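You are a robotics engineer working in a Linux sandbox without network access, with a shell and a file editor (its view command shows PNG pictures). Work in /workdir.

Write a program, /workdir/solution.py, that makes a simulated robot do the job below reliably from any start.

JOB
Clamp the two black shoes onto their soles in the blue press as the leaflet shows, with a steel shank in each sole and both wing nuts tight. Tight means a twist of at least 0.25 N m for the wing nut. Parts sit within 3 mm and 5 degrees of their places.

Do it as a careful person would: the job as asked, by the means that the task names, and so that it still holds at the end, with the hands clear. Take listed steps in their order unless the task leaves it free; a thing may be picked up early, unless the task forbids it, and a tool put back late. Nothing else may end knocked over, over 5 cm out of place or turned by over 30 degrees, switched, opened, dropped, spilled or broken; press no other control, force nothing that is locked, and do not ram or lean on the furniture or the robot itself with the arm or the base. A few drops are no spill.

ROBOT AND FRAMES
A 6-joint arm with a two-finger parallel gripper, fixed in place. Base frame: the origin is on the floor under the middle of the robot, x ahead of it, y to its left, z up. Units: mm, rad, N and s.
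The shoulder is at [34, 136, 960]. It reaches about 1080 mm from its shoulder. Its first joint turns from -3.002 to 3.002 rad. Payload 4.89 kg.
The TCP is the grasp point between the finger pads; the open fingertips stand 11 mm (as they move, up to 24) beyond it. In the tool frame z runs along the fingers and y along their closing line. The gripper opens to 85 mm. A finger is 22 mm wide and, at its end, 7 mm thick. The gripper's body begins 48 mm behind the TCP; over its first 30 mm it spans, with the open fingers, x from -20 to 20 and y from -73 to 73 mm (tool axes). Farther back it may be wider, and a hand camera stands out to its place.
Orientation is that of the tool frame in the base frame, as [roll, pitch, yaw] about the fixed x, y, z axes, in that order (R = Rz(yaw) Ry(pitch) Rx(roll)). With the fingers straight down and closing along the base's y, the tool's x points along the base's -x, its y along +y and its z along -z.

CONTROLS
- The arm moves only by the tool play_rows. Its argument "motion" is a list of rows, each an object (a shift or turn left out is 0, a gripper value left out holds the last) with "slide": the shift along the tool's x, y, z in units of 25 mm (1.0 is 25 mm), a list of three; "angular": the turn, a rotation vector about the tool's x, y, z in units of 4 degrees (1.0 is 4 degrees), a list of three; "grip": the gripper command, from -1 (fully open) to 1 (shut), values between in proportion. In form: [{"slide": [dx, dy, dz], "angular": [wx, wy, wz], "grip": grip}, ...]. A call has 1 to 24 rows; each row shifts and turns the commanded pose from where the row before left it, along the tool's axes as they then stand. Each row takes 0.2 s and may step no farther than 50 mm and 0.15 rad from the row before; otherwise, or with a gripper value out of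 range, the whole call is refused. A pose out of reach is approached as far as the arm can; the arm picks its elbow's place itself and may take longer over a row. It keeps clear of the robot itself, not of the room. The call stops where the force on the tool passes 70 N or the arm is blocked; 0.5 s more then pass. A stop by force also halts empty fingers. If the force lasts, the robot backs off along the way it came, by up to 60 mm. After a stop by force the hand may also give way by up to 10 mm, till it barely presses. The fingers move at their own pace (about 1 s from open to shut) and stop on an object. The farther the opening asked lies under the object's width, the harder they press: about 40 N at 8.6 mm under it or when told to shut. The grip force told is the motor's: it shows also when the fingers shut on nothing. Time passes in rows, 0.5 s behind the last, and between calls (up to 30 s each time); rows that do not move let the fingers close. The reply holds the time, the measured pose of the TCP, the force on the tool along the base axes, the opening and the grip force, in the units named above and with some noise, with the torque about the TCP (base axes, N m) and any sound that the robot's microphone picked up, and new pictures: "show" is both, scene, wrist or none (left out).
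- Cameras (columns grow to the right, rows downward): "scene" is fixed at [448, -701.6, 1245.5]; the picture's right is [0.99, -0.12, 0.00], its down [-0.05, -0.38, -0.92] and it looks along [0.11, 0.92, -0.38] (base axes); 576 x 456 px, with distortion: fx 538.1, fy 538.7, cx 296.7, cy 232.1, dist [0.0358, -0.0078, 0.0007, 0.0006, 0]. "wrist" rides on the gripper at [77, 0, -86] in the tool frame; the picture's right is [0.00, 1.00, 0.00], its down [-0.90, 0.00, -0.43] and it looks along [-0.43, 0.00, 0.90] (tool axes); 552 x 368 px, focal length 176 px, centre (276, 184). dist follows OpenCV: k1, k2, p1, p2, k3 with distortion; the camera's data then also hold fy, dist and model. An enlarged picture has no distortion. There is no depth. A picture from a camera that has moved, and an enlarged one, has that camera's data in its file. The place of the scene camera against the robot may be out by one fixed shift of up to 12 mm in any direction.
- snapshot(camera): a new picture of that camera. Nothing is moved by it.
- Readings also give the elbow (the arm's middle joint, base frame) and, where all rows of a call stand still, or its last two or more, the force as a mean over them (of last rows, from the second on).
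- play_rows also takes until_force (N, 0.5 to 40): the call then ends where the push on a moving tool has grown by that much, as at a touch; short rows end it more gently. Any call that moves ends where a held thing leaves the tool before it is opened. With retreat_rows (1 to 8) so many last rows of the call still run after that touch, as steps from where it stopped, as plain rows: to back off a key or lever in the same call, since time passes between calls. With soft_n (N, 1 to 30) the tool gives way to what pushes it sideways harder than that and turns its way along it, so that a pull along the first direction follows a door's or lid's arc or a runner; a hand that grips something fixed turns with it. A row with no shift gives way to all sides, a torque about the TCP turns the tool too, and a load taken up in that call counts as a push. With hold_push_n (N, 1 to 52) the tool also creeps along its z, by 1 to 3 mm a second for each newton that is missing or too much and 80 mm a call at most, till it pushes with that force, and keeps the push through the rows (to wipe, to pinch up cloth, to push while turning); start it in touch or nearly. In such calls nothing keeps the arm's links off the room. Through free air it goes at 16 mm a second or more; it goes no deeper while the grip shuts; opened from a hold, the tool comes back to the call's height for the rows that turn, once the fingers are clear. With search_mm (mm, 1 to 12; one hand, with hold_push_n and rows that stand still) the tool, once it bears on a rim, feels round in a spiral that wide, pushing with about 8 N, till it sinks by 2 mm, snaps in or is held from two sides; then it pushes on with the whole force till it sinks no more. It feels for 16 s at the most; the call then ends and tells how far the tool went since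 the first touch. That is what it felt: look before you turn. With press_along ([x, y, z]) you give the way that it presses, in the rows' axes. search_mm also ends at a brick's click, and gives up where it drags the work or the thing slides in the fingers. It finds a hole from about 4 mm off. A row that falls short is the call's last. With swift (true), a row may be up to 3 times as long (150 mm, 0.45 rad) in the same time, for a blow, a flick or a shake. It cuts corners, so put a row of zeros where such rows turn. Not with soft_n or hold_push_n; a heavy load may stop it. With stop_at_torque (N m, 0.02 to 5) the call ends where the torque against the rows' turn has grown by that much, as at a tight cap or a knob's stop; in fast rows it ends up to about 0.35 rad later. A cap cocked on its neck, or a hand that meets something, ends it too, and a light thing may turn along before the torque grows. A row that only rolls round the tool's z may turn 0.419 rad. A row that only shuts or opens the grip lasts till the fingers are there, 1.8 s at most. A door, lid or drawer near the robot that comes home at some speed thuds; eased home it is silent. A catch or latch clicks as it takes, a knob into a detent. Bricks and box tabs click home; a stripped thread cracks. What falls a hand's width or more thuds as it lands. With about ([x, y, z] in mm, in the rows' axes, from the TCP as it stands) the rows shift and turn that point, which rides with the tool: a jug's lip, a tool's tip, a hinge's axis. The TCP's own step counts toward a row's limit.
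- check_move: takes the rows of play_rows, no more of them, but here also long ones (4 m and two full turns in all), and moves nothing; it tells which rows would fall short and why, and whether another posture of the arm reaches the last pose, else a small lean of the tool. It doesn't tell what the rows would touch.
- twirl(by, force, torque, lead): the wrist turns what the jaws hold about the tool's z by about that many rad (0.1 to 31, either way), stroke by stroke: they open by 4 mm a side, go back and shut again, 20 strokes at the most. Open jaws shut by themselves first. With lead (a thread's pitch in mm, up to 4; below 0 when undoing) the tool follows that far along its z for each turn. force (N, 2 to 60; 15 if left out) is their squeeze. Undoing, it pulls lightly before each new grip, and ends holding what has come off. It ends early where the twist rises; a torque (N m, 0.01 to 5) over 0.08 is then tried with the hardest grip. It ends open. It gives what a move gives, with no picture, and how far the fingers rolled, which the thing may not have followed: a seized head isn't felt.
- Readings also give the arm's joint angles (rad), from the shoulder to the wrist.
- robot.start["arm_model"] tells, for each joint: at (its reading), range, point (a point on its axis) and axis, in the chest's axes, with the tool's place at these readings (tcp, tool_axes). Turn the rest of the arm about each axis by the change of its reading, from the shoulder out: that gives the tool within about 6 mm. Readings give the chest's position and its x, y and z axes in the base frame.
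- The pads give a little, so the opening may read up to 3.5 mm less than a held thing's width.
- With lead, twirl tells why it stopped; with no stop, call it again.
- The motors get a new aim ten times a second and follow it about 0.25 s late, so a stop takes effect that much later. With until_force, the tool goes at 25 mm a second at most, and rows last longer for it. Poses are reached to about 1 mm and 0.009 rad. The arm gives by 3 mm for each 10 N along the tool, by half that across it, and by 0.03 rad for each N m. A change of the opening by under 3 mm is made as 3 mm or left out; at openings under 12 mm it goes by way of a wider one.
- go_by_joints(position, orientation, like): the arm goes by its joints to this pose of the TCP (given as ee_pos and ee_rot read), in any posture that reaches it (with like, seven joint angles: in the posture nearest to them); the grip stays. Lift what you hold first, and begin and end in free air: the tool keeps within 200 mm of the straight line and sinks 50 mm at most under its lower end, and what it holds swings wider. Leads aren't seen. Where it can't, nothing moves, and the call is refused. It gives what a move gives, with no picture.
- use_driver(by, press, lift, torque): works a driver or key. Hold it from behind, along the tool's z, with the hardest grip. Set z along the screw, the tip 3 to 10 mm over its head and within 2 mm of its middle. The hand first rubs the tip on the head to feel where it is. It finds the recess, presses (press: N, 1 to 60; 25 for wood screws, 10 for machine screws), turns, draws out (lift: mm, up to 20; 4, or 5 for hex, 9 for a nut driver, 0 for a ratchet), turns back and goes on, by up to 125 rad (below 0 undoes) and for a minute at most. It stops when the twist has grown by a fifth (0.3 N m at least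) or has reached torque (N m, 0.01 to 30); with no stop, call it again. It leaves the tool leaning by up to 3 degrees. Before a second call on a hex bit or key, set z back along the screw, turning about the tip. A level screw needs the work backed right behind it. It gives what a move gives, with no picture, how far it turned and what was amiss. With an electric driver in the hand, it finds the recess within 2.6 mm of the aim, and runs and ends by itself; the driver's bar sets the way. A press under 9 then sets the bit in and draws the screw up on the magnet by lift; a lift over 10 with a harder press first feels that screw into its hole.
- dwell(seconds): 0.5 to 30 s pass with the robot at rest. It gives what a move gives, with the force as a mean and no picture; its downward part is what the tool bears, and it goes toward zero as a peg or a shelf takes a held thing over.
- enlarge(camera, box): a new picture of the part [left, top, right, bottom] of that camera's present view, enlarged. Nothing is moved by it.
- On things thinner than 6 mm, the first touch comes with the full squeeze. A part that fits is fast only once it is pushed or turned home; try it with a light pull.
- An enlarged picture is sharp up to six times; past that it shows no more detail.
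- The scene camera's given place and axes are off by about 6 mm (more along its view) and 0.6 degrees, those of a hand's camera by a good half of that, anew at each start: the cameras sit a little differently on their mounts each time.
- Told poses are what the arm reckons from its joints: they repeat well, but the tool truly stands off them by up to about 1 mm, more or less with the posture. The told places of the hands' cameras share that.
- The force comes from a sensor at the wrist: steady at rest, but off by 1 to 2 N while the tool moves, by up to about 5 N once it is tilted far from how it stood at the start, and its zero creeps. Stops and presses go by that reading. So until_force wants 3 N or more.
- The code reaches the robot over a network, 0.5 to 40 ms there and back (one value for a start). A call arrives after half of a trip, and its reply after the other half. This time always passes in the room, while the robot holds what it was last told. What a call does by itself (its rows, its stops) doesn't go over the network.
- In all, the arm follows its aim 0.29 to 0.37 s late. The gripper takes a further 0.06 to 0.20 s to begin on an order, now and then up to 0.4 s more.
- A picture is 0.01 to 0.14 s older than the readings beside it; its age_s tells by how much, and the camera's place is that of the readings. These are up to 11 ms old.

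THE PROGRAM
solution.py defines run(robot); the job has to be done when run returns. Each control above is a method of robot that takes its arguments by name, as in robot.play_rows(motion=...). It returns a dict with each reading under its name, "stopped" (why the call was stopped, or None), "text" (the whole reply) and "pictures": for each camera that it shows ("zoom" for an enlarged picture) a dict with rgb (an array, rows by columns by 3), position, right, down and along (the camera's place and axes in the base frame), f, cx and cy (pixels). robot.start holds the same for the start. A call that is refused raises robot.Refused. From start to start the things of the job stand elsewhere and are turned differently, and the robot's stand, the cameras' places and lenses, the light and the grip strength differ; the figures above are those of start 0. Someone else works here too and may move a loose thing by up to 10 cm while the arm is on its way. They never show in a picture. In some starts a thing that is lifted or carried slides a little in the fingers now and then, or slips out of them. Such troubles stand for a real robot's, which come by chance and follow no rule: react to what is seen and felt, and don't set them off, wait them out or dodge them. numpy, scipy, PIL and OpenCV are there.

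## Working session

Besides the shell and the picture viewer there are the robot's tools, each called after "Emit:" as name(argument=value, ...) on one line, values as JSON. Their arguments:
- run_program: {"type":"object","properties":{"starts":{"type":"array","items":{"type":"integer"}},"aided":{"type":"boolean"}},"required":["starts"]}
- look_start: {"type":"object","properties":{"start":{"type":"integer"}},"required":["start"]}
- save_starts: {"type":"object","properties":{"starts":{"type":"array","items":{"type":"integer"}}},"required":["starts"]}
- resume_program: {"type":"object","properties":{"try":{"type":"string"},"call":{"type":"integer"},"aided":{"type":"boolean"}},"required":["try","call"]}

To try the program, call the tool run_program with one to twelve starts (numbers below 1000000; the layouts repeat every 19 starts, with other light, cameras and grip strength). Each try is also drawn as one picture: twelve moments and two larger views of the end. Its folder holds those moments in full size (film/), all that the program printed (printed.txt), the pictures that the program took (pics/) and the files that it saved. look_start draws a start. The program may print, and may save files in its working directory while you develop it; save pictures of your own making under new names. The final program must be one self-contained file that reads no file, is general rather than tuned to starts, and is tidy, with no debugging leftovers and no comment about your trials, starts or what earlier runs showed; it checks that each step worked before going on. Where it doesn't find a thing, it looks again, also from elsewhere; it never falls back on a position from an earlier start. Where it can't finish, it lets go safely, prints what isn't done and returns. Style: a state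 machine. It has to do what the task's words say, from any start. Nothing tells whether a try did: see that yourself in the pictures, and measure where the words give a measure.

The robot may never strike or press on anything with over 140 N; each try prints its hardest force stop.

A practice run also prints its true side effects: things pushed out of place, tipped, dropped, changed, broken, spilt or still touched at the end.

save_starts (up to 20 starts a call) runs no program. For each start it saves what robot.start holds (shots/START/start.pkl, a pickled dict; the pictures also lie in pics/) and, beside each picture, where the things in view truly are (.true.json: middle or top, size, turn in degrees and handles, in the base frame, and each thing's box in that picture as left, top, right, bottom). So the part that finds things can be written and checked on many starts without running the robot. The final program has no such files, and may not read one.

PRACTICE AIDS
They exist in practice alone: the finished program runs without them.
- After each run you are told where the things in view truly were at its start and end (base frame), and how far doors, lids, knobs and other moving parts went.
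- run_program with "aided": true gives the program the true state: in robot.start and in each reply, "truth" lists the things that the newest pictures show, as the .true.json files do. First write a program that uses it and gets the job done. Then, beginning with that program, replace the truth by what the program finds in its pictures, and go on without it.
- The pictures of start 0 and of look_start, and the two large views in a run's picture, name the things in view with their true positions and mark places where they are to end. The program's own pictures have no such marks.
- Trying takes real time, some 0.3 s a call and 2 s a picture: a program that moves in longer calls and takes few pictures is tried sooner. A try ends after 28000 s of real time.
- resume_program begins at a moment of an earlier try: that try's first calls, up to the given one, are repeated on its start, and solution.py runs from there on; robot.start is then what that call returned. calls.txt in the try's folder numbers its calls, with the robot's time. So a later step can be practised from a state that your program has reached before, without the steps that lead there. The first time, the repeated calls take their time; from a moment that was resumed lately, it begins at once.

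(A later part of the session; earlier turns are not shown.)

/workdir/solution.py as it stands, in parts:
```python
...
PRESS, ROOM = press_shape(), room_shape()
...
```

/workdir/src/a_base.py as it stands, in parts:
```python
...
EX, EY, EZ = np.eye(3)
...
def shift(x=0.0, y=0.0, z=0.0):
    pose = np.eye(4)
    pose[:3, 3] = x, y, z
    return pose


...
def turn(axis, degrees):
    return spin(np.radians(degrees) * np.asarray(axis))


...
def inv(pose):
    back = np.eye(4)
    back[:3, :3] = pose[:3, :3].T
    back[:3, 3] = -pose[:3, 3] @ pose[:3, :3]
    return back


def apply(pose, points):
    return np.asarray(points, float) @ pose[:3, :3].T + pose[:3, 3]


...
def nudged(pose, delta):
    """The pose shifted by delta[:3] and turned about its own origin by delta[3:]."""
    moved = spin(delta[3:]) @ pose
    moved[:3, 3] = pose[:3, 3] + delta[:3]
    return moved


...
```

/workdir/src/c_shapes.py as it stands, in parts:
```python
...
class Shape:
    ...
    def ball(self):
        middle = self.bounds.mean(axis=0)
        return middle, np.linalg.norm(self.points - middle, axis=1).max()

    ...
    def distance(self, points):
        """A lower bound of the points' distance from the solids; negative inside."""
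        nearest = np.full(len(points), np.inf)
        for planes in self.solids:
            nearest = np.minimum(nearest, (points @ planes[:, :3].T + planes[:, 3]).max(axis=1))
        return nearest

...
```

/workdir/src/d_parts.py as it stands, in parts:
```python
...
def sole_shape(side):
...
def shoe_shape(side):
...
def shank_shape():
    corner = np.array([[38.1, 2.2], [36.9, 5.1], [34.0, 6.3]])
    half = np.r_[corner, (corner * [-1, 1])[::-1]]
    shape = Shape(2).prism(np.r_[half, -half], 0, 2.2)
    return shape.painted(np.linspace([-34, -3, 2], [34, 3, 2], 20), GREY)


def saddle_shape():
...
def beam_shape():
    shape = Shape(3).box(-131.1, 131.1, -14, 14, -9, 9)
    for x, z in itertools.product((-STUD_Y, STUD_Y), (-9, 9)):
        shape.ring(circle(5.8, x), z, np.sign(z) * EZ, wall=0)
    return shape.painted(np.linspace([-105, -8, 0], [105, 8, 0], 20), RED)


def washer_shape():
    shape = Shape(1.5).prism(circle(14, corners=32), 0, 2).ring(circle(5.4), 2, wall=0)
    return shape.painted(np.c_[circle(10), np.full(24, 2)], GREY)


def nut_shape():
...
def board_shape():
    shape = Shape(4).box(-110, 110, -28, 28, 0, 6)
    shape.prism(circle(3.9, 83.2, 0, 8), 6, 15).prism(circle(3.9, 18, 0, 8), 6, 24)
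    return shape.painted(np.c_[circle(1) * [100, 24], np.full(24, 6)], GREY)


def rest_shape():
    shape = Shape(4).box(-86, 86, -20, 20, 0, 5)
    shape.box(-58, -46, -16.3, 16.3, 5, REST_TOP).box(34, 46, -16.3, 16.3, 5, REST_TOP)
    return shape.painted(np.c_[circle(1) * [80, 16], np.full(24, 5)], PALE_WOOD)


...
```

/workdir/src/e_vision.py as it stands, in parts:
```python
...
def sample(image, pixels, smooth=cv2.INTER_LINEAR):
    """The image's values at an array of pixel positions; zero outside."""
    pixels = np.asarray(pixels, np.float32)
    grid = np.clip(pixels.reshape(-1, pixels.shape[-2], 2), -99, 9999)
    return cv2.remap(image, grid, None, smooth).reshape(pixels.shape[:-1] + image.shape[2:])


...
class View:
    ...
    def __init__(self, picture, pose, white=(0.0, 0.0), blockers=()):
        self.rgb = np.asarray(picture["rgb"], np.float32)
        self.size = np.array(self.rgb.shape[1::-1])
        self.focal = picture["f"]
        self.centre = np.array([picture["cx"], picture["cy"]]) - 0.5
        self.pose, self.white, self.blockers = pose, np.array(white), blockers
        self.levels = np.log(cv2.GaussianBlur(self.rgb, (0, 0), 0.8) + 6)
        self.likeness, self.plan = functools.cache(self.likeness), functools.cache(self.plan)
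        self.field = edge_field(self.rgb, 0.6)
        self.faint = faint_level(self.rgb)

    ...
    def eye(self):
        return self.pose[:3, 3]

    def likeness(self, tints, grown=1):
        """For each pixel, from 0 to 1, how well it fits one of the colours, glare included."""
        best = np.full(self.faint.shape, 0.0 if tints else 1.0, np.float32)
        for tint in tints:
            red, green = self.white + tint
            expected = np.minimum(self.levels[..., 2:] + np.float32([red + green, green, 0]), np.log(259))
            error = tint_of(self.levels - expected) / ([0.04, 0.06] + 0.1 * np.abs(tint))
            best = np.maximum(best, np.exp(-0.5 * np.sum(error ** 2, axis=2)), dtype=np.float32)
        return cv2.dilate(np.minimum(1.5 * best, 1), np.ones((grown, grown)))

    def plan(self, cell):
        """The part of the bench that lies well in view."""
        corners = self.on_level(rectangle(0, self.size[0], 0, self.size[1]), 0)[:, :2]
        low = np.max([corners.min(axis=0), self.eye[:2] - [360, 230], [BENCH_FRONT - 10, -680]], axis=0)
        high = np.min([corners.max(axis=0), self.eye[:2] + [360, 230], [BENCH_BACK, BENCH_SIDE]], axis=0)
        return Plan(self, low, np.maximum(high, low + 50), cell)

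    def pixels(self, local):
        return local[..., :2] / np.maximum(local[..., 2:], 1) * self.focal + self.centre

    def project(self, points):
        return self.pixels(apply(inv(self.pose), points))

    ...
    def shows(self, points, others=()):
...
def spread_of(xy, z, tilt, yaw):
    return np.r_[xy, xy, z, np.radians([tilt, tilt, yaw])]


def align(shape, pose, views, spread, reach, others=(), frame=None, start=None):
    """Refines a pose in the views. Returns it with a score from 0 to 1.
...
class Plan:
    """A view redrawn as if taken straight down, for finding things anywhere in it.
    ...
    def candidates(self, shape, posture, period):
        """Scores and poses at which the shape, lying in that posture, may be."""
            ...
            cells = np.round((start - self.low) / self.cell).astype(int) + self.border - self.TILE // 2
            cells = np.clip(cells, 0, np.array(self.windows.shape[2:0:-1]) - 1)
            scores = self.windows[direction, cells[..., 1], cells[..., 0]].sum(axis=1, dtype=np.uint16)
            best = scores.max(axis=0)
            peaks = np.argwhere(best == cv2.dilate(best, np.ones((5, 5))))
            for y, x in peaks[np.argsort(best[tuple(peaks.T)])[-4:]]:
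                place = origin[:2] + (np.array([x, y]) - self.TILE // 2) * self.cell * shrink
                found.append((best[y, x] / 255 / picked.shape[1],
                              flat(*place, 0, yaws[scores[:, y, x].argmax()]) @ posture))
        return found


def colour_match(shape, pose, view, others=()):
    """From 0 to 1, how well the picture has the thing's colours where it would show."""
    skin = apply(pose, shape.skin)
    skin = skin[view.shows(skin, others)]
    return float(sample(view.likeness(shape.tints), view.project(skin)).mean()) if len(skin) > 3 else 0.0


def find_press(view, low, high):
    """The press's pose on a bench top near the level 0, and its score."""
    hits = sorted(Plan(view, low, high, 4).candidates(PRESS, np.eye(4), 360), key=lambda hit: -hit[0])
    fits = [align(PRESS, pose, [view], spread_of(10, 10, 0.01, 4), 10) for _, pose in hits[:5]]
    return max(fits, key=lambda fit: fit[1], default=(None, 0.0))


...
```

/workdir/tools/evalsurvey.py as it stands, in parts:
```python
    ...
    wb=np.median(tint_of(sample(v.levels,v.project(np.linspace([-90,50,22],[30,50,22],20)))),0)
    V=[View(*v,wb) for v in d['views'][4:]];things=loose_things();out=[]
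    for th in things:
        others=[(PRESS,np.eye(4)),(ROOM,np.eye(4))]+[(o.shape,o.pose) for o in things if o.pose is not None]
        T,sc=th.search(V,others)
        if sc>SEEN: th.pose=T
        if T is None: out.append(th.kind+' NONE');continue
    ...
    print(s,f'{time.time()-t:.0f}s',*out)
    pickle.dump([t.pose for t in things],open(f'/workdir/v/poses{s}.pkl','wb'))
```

View /workdir/v/a.png

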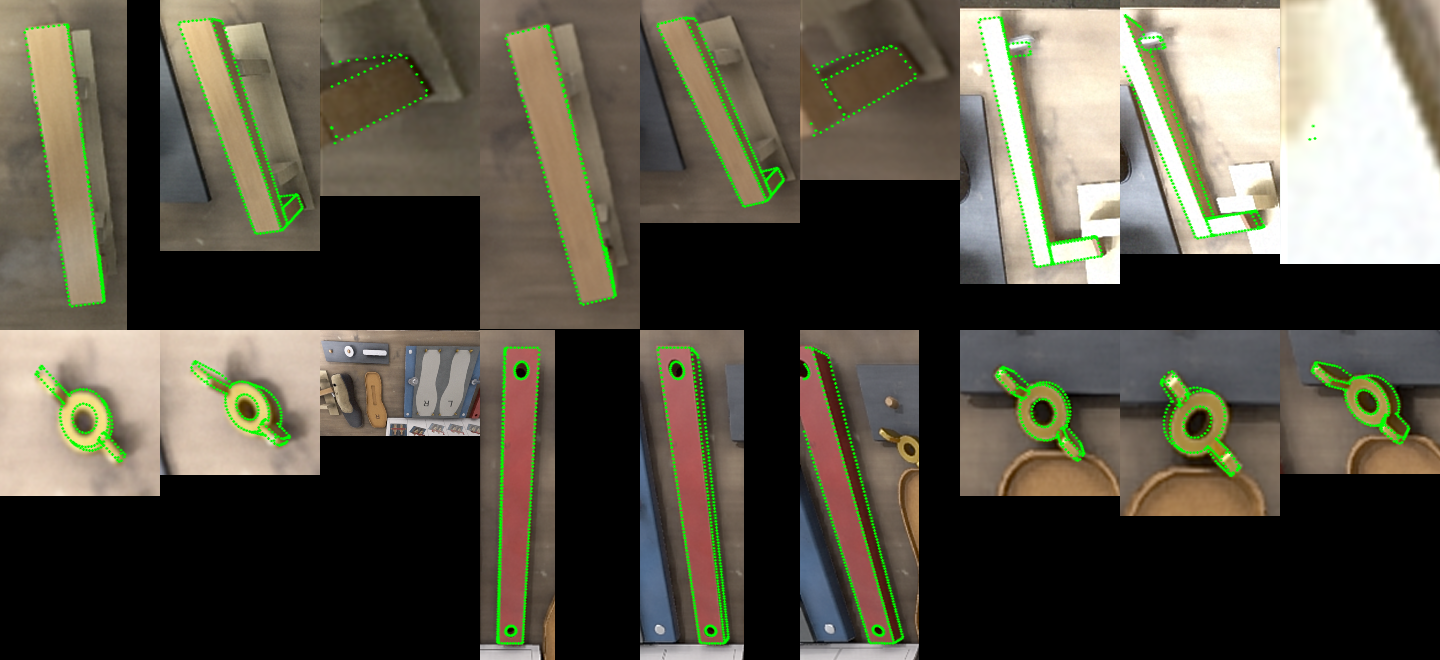

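```bash
cd /workdir && python3 - <<'E'
s=open('src/e_vision.py').read()
s=s.replace('''        for tint in tints:
            red, green = self.white + tint
''','''        sheens = [0.72 * np.array(tint) for tint in tints if max(tint) > 0.5]
        for tint in [*tints, *sheens]:
            red, green = self.white + tint
''').replace("one of the colours, glare included","one of the colours, with sheen and glare")
s=s.replace("        self.likeness, self.plan = functools.cache(self.likeness), functools.cache(self.plan)\n","        self.likeness, self.plan, self.hits = map(functools.cache, (self.likeness, self.plan, self.hits))\n")
s=s.replace('''    def pixels(self, local):''','''    def hits(self, kind):
        """Rough scores and poses for things of that kind."""
        found = []
        for posture in kind.postures:
            hits = self.plan(kind.cell).candidates(kind.shape, posture, kind.period)
            found += [(score * min(1.0, 0.3 + self.colour_match(kind.shape, pose)), pose) for score, pose in hits[:20]]
        return found

    def colour_match(self, shape, pose, others=()):
        """The share of the thing's skin that shows in its colours."""
        skin = apply(pose, shape.skin)
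        return np.mean(sample(self.likeness(shape.tints), self.project(skin)) * self.shows(skin, others))

    def pixels(self, local):''')
i=s.index('def colour_match(shape');j=s.index('def find_press')
s=s[:i]+s[j:]
s=s.replace('''yaws[scores[:, y, x].argmax()]) @ posture))
        return found''','''yaws[scores[:, y, x].argmax()]) @ posture))
        return sorted(found, key=lambda hit: -hit[0])''')
s=s.replace("hits = sorted(Plan(view, low, high, 4).candidates(PRESS, np.eye(4), 360), key=lambda hit: -hit[0])","hits = Plan(view, low, high, 4).candidates(PRESS, np.eye(4), 360)")
open('src/e_vision.py','w').write(s)
E
cat > src/f_bench.py <<'E'


# ---------------------------------------------------------------- what lies on the bench

SEEN = 0.5


def best_fit(fits):
    return max(fits, key=lambda fit: fit[1], default=(None, 0.0))


class Kind:
    """A kind of loose thing and the postures in which it can lie.

    It looks the same after a turn by period about its z; cell is the size of its details, and
    wobble how many degrees it may lean out of a posture."""

    def __init__(self, name, shape, postures=(np.eye(4),), period=360, cell=4.0, wobble=1.0):
        self.name, self.shape = name, shape
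        self.postures, self.period, self.cell, self.wobble = postures, period, cell, wobble

    def fit(self, pose, views, others, reach, wobble=0.3):
        """The pose refined in the nearest views, and a score for its edges and colours."""
        views = [view for view in views if view.shows(apply(pose, self.shape.skin)).mean() > 0.3]
        views = sorted(views, key=lambda view: np.linalg.norm(view.eye - pose[:3, 3]))[:3]
        yaw = np.degrees(reach / self.shape.ball[1]) if self.period else 0
        pose, score = align(self.shape, pose, views, spread_of(reach, reach, wobble, yaw), reach, others)
        colour = max((view.colour_match(self.shape, pose, others) for view in views), default=0.0)
        return pose, score * min(1.0, 0.4 + 1.2 * colour)

    def polish(self, pose, views, others):
        """The best fit from several heights and leans around a pose."""
        fits = [self.fit(shift(z=z) @ pose, views, others, 4) for z in (0, -5, 5)]
        pose, score = best_fit(fits)
        leans = [0 * EX, *(sign * pose[:3, axis] for sign in (1, -1) for axis in range(3) if abs(pose[2, axis]) < 0.7)]
        leaning, leaning_score = best_fit(
            self.fit(nudged(pose, np.r_[0, 0, 0, np.radians(1.3 * self.wobble) * lean]), views, others, 3, self.wobble)
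            for lean in (leans if self.wobble > 3 else leans[:1]))
        return (leaning, leaning_score) if leaning_score > score + 0.012 else (pose, score)

    def search(self, views, others):
        """The likeliest pose anywhere in the views, and its score."""
        def taken(pose):
            skin = apply(pose, self.shape.skin)
            return any(np.mean(shape.distance(apply(inv(at), skin)) < (5 if shape is self.shape else -4)) > 0.4
                       for shape, at in others)

        tried = []
        for _, pose in sorted((hit for view in views for hit in view.hits(self)), key=lambda hit: -hit[0]):
            if len(tried) < 10 and not any(self.offset(pose, other) < 4 for other in tried) and not taken(pose):
                tried.append(pose)
        fits = [self.fit(pose, views, others, 6, self.wobble / 3) for pose in tried]
        fits = sorted((fit for fit in fits if not taken(fit[0])), key=lambda fit: -fit[1])
        return best_fit(self.polish(pose, views, others) for pose, score in fits[:2] if score > 0.3)

    def offset(self, a, b):
        return np.linalg.norm(apply(a, self.shape.skin) - apply(b, self.shape.skin), axis=1).mean()


BEAM = Kind("beam", beam_shape(), [shift(z=9)], 180)
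SHOES = {side: Kind("shoe", shoe_shape(side)) for side in (1, -1)}
SOLES = {side: Kind("sole", sole_shape(side)) for side in (1, -1)}
BOARD, REST = Kind("board", board_shape()), Kind("rest", rest_shape(), cell=2.5)
SHANK = Kind("shank", shank_shape(), [shift(z=2), shift(z=18)], 180, 2.5)
WASHER = Kind("washer", washer_shape(), [shift(z=2), shift(z=18)], 0, 2.5)
NUT = Kind("wing nut", nut_shape(), [shift(z=2)], 180, 1.5, 6.0)
SADDLE = Kind("saddle", saddle_shape(),
              [shift(z=13) @ turn(EX, 90), shift(z=13) @ turn(EX, -90), shift(z=37),
               shift(z=18) @ turn(EY, -10.7), shift(z=31) @ turn(EX, 180)], 360, 2.5, 6.0)
ON_BENCH = [BEAM, *SHOES.values(), *SOLES.values(), BOARD, BOARD, SHANK, SHANK, WASHER, WASHER,
            NUT, NUT, SADDLE, SADDLE, REST, REST]
E
python3 - <<'E'
s=open('/workdir/tools/evalsurvey.py').read()
s=s.replace("things=loose_things()","things=[]").replace("for th in things:","for th in ON_BENCH:").replace("[(o.shape,o.pose) for o in things if o.pose is not None]","[o for o in things if o[1] is not None]").replace("if sc>SEEN: th.pose=T","things.append((th.shape,T if sc>SEEN else None))").replace("th.kind","th.name").replace("[t.pose for t in things]","[t[1] for t in things]")
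open('/workdir/tools/evalsurvey.py','w').write(s)
E
cat > tools/es.sh <<'E'
export OMP_NUM_THREADS=1 OPENBLAS_NUM_THREADS=1; python3 tools/evalsurvey.py 0 1 2 3 4 5 6 7 8 > /tmp/o1 2>&1 & python3 tools/evalsurvey.py 9 10 11 12 13 14 15 16 17 18 >/tmp/o2 2>&1; wait; cat /tmp/o1 /tmp/o2 | sed 's/  */ /g'
E
bash tools/es.sh
```

```text
0 22s bea 80 sho 84 sho 77 sol 80 sol 83 boa 81 boa 77 sha 95 sha 88 was 96 was 87 win 78 win 68 sad 81 sad 80 res 82 res 80
1 23s bea 65 sho 74 sho 80 sol 79 sol 84 boa 72 boa 69 sha 94 sha 82 <<[-101 -245 8] [ 22. 6. -10.] -0 1>> was 95 was 86 win 79 win 70 <<[-63 250 12] [ 0. -1. -5.] 0 -1>> sad 81 sad 76 <<[-46 476 5] [-2. 2. -7.] 0 -1>> res 85 res 76
2 22s bea 78 sho 77 sho 77 sol 79 sol 82 boa 75 boa 73 sha 94 sha 89 was 94 was 92 win 79 win 72 sad 75 sad 75 res 83 res 80
3 24s bea 78 sho 73 sho 74 sol 72 sol 75 boa 75 boa 73 sha 91 sha 85 was 93 was 89 win 70 win 67 sad 74 sad 74 <<[ 20 553 11] [12. 46. 0.] 0 1>> res 78 res 75
4 23s bea 79 sho 79 sho 82 sol 83 sol 84 boa 75 boa 71 sha 94 sha 83 <<[ -82 -278 7] [ 20. 4. -11.] -0 0>> was 94 was 94 win 77 win 69 sad 81 sad 79 res 85 res 80
5 21s bea 76 sho 75 sho 70 sol 82 sol 84 boa 78 boa 72 sha 85 sha 79 was 88 was 73 win 76 win 76 sad 78 sad 73 res 78 res 77
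6 20s bea 81 sho 76 sho 77 sol 78 sol 81 boa 73 boa 71 sha 93 sha 91 was 95 was 94 win 73 win 71 sad 80 sad 76 res 84 res 77
7 21s bea 72 sho 74 sho 79 sol 80 sol 83 boa 75 boa 74 sha 94 sha 84 was 94 was 86 win 78 <<[ 53 535 4] [ 0. 3. -6.] -0 4>> win 77 sad 75 sad 73 res 81 res 78
8 21s bea 79 sho 78 sho 78 sol 79 sol 85 boa 77 boa 74 sha 88 sha 80 was 90 was 79 win 77 win 72 sad 55 sad 66 <<[174 435 10] [-16. -43. -1.] 179 -2>> res 81 res 76
9 22s bea 76 sho 70 sho 70 sol 76 sol 77 boa 75 boa 68 sha 89 sha 85 was 92 was 90 win 69 win 67 sad 76 sad 68 res 81 res 74
10 23s bea 76 sho 77 sho 78 sol 76 sol 79 boa 77 boa 71 sha 94 sha 93 was 94 was 94 win 74 win 71 sad 81 sad 77 res 80 res 78
11 21s bea 79 sho 79 sho 79 sol 80 sol 82 boa 73 boa 72 sha 95 sha 91 was 95 was 93 win 76 win 75 sad 87 sad 68 res 81 rest NONE
12 22s bea 78 sho 78 sho 81 sol 77 sol 83 boa 73 boa 71 sha 96 sha 93 was 95 was 95 win 71 win 71 sad 83 sad 81 <<[ 30 -487 35] [ 0. -4. -1.] -180 5>> res 64 <<[ 19 -485 28] [-13. -2. 2.] 180 0>> res 44 <<[ 6 453 25] [-52. -1. -0.] -180 1>>
13 21s bea 77 sho 76 sho 82 sol 74 sol 78 boa 74 boa 72 sha 94 sha 91 was 94 was 93 win 76 win 67 sad 84 sad 77 res 79 res 59 <<[ 26 -478 27] [-12. -4. 2.] -180 1>>
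14 21s bea 78 sho 80 sho 80 sol 78 sol 82 boa 72 boa 71 sha 94 sha 93 was 95 was 94 win 79 win 70 sad 81 sad 79 res 82 res 73
15 22s bea 79 sho 79 sho 79 sol 80 sol 80 boa 76 boa 70 sha 95 sha 93 was 94 was 94 win 79 win 71 sad 82 sad 68 <<[133 443 37] [-1. -1. 0.] -179 1>> res 83 res 65 <<[135 443 27] [ 0. -0. 1.] -180 1>>
16 20s bea 78 sho 79 sho 78 sol 80 sol 83 boa 77 boa 74 sha 94 sha 94 was 96 was 96 win 79 win 75 sad 84 sad 65 <<[ 159 -534 12] [-10. -44. 1.] -179 1>> res 85 res 72
17 20s bea 80 sho 80 sho 79 sol 80 sol 83 boa 73 boa 71 sha 95 sha 95 was 95 was 95 win 76 win 72 sad 82 <<[ 11 -481 36] [ 0. -2. -1.] -180 2>> sad 81 res 72 res 66 <<[ 1 -479 25] [-12. -0. 0.] -180 0>>
18 21s bea 79 sho 81 sho 78 <<[ 64 -363 38] [ 3. -1. 2.] -0 1>> sol 80 sol 83 boa 83 boa 73 sha 92 sha 89 was 93 was 92 win 76 win 74 sad 81 sad 79 res 82 res 78
```

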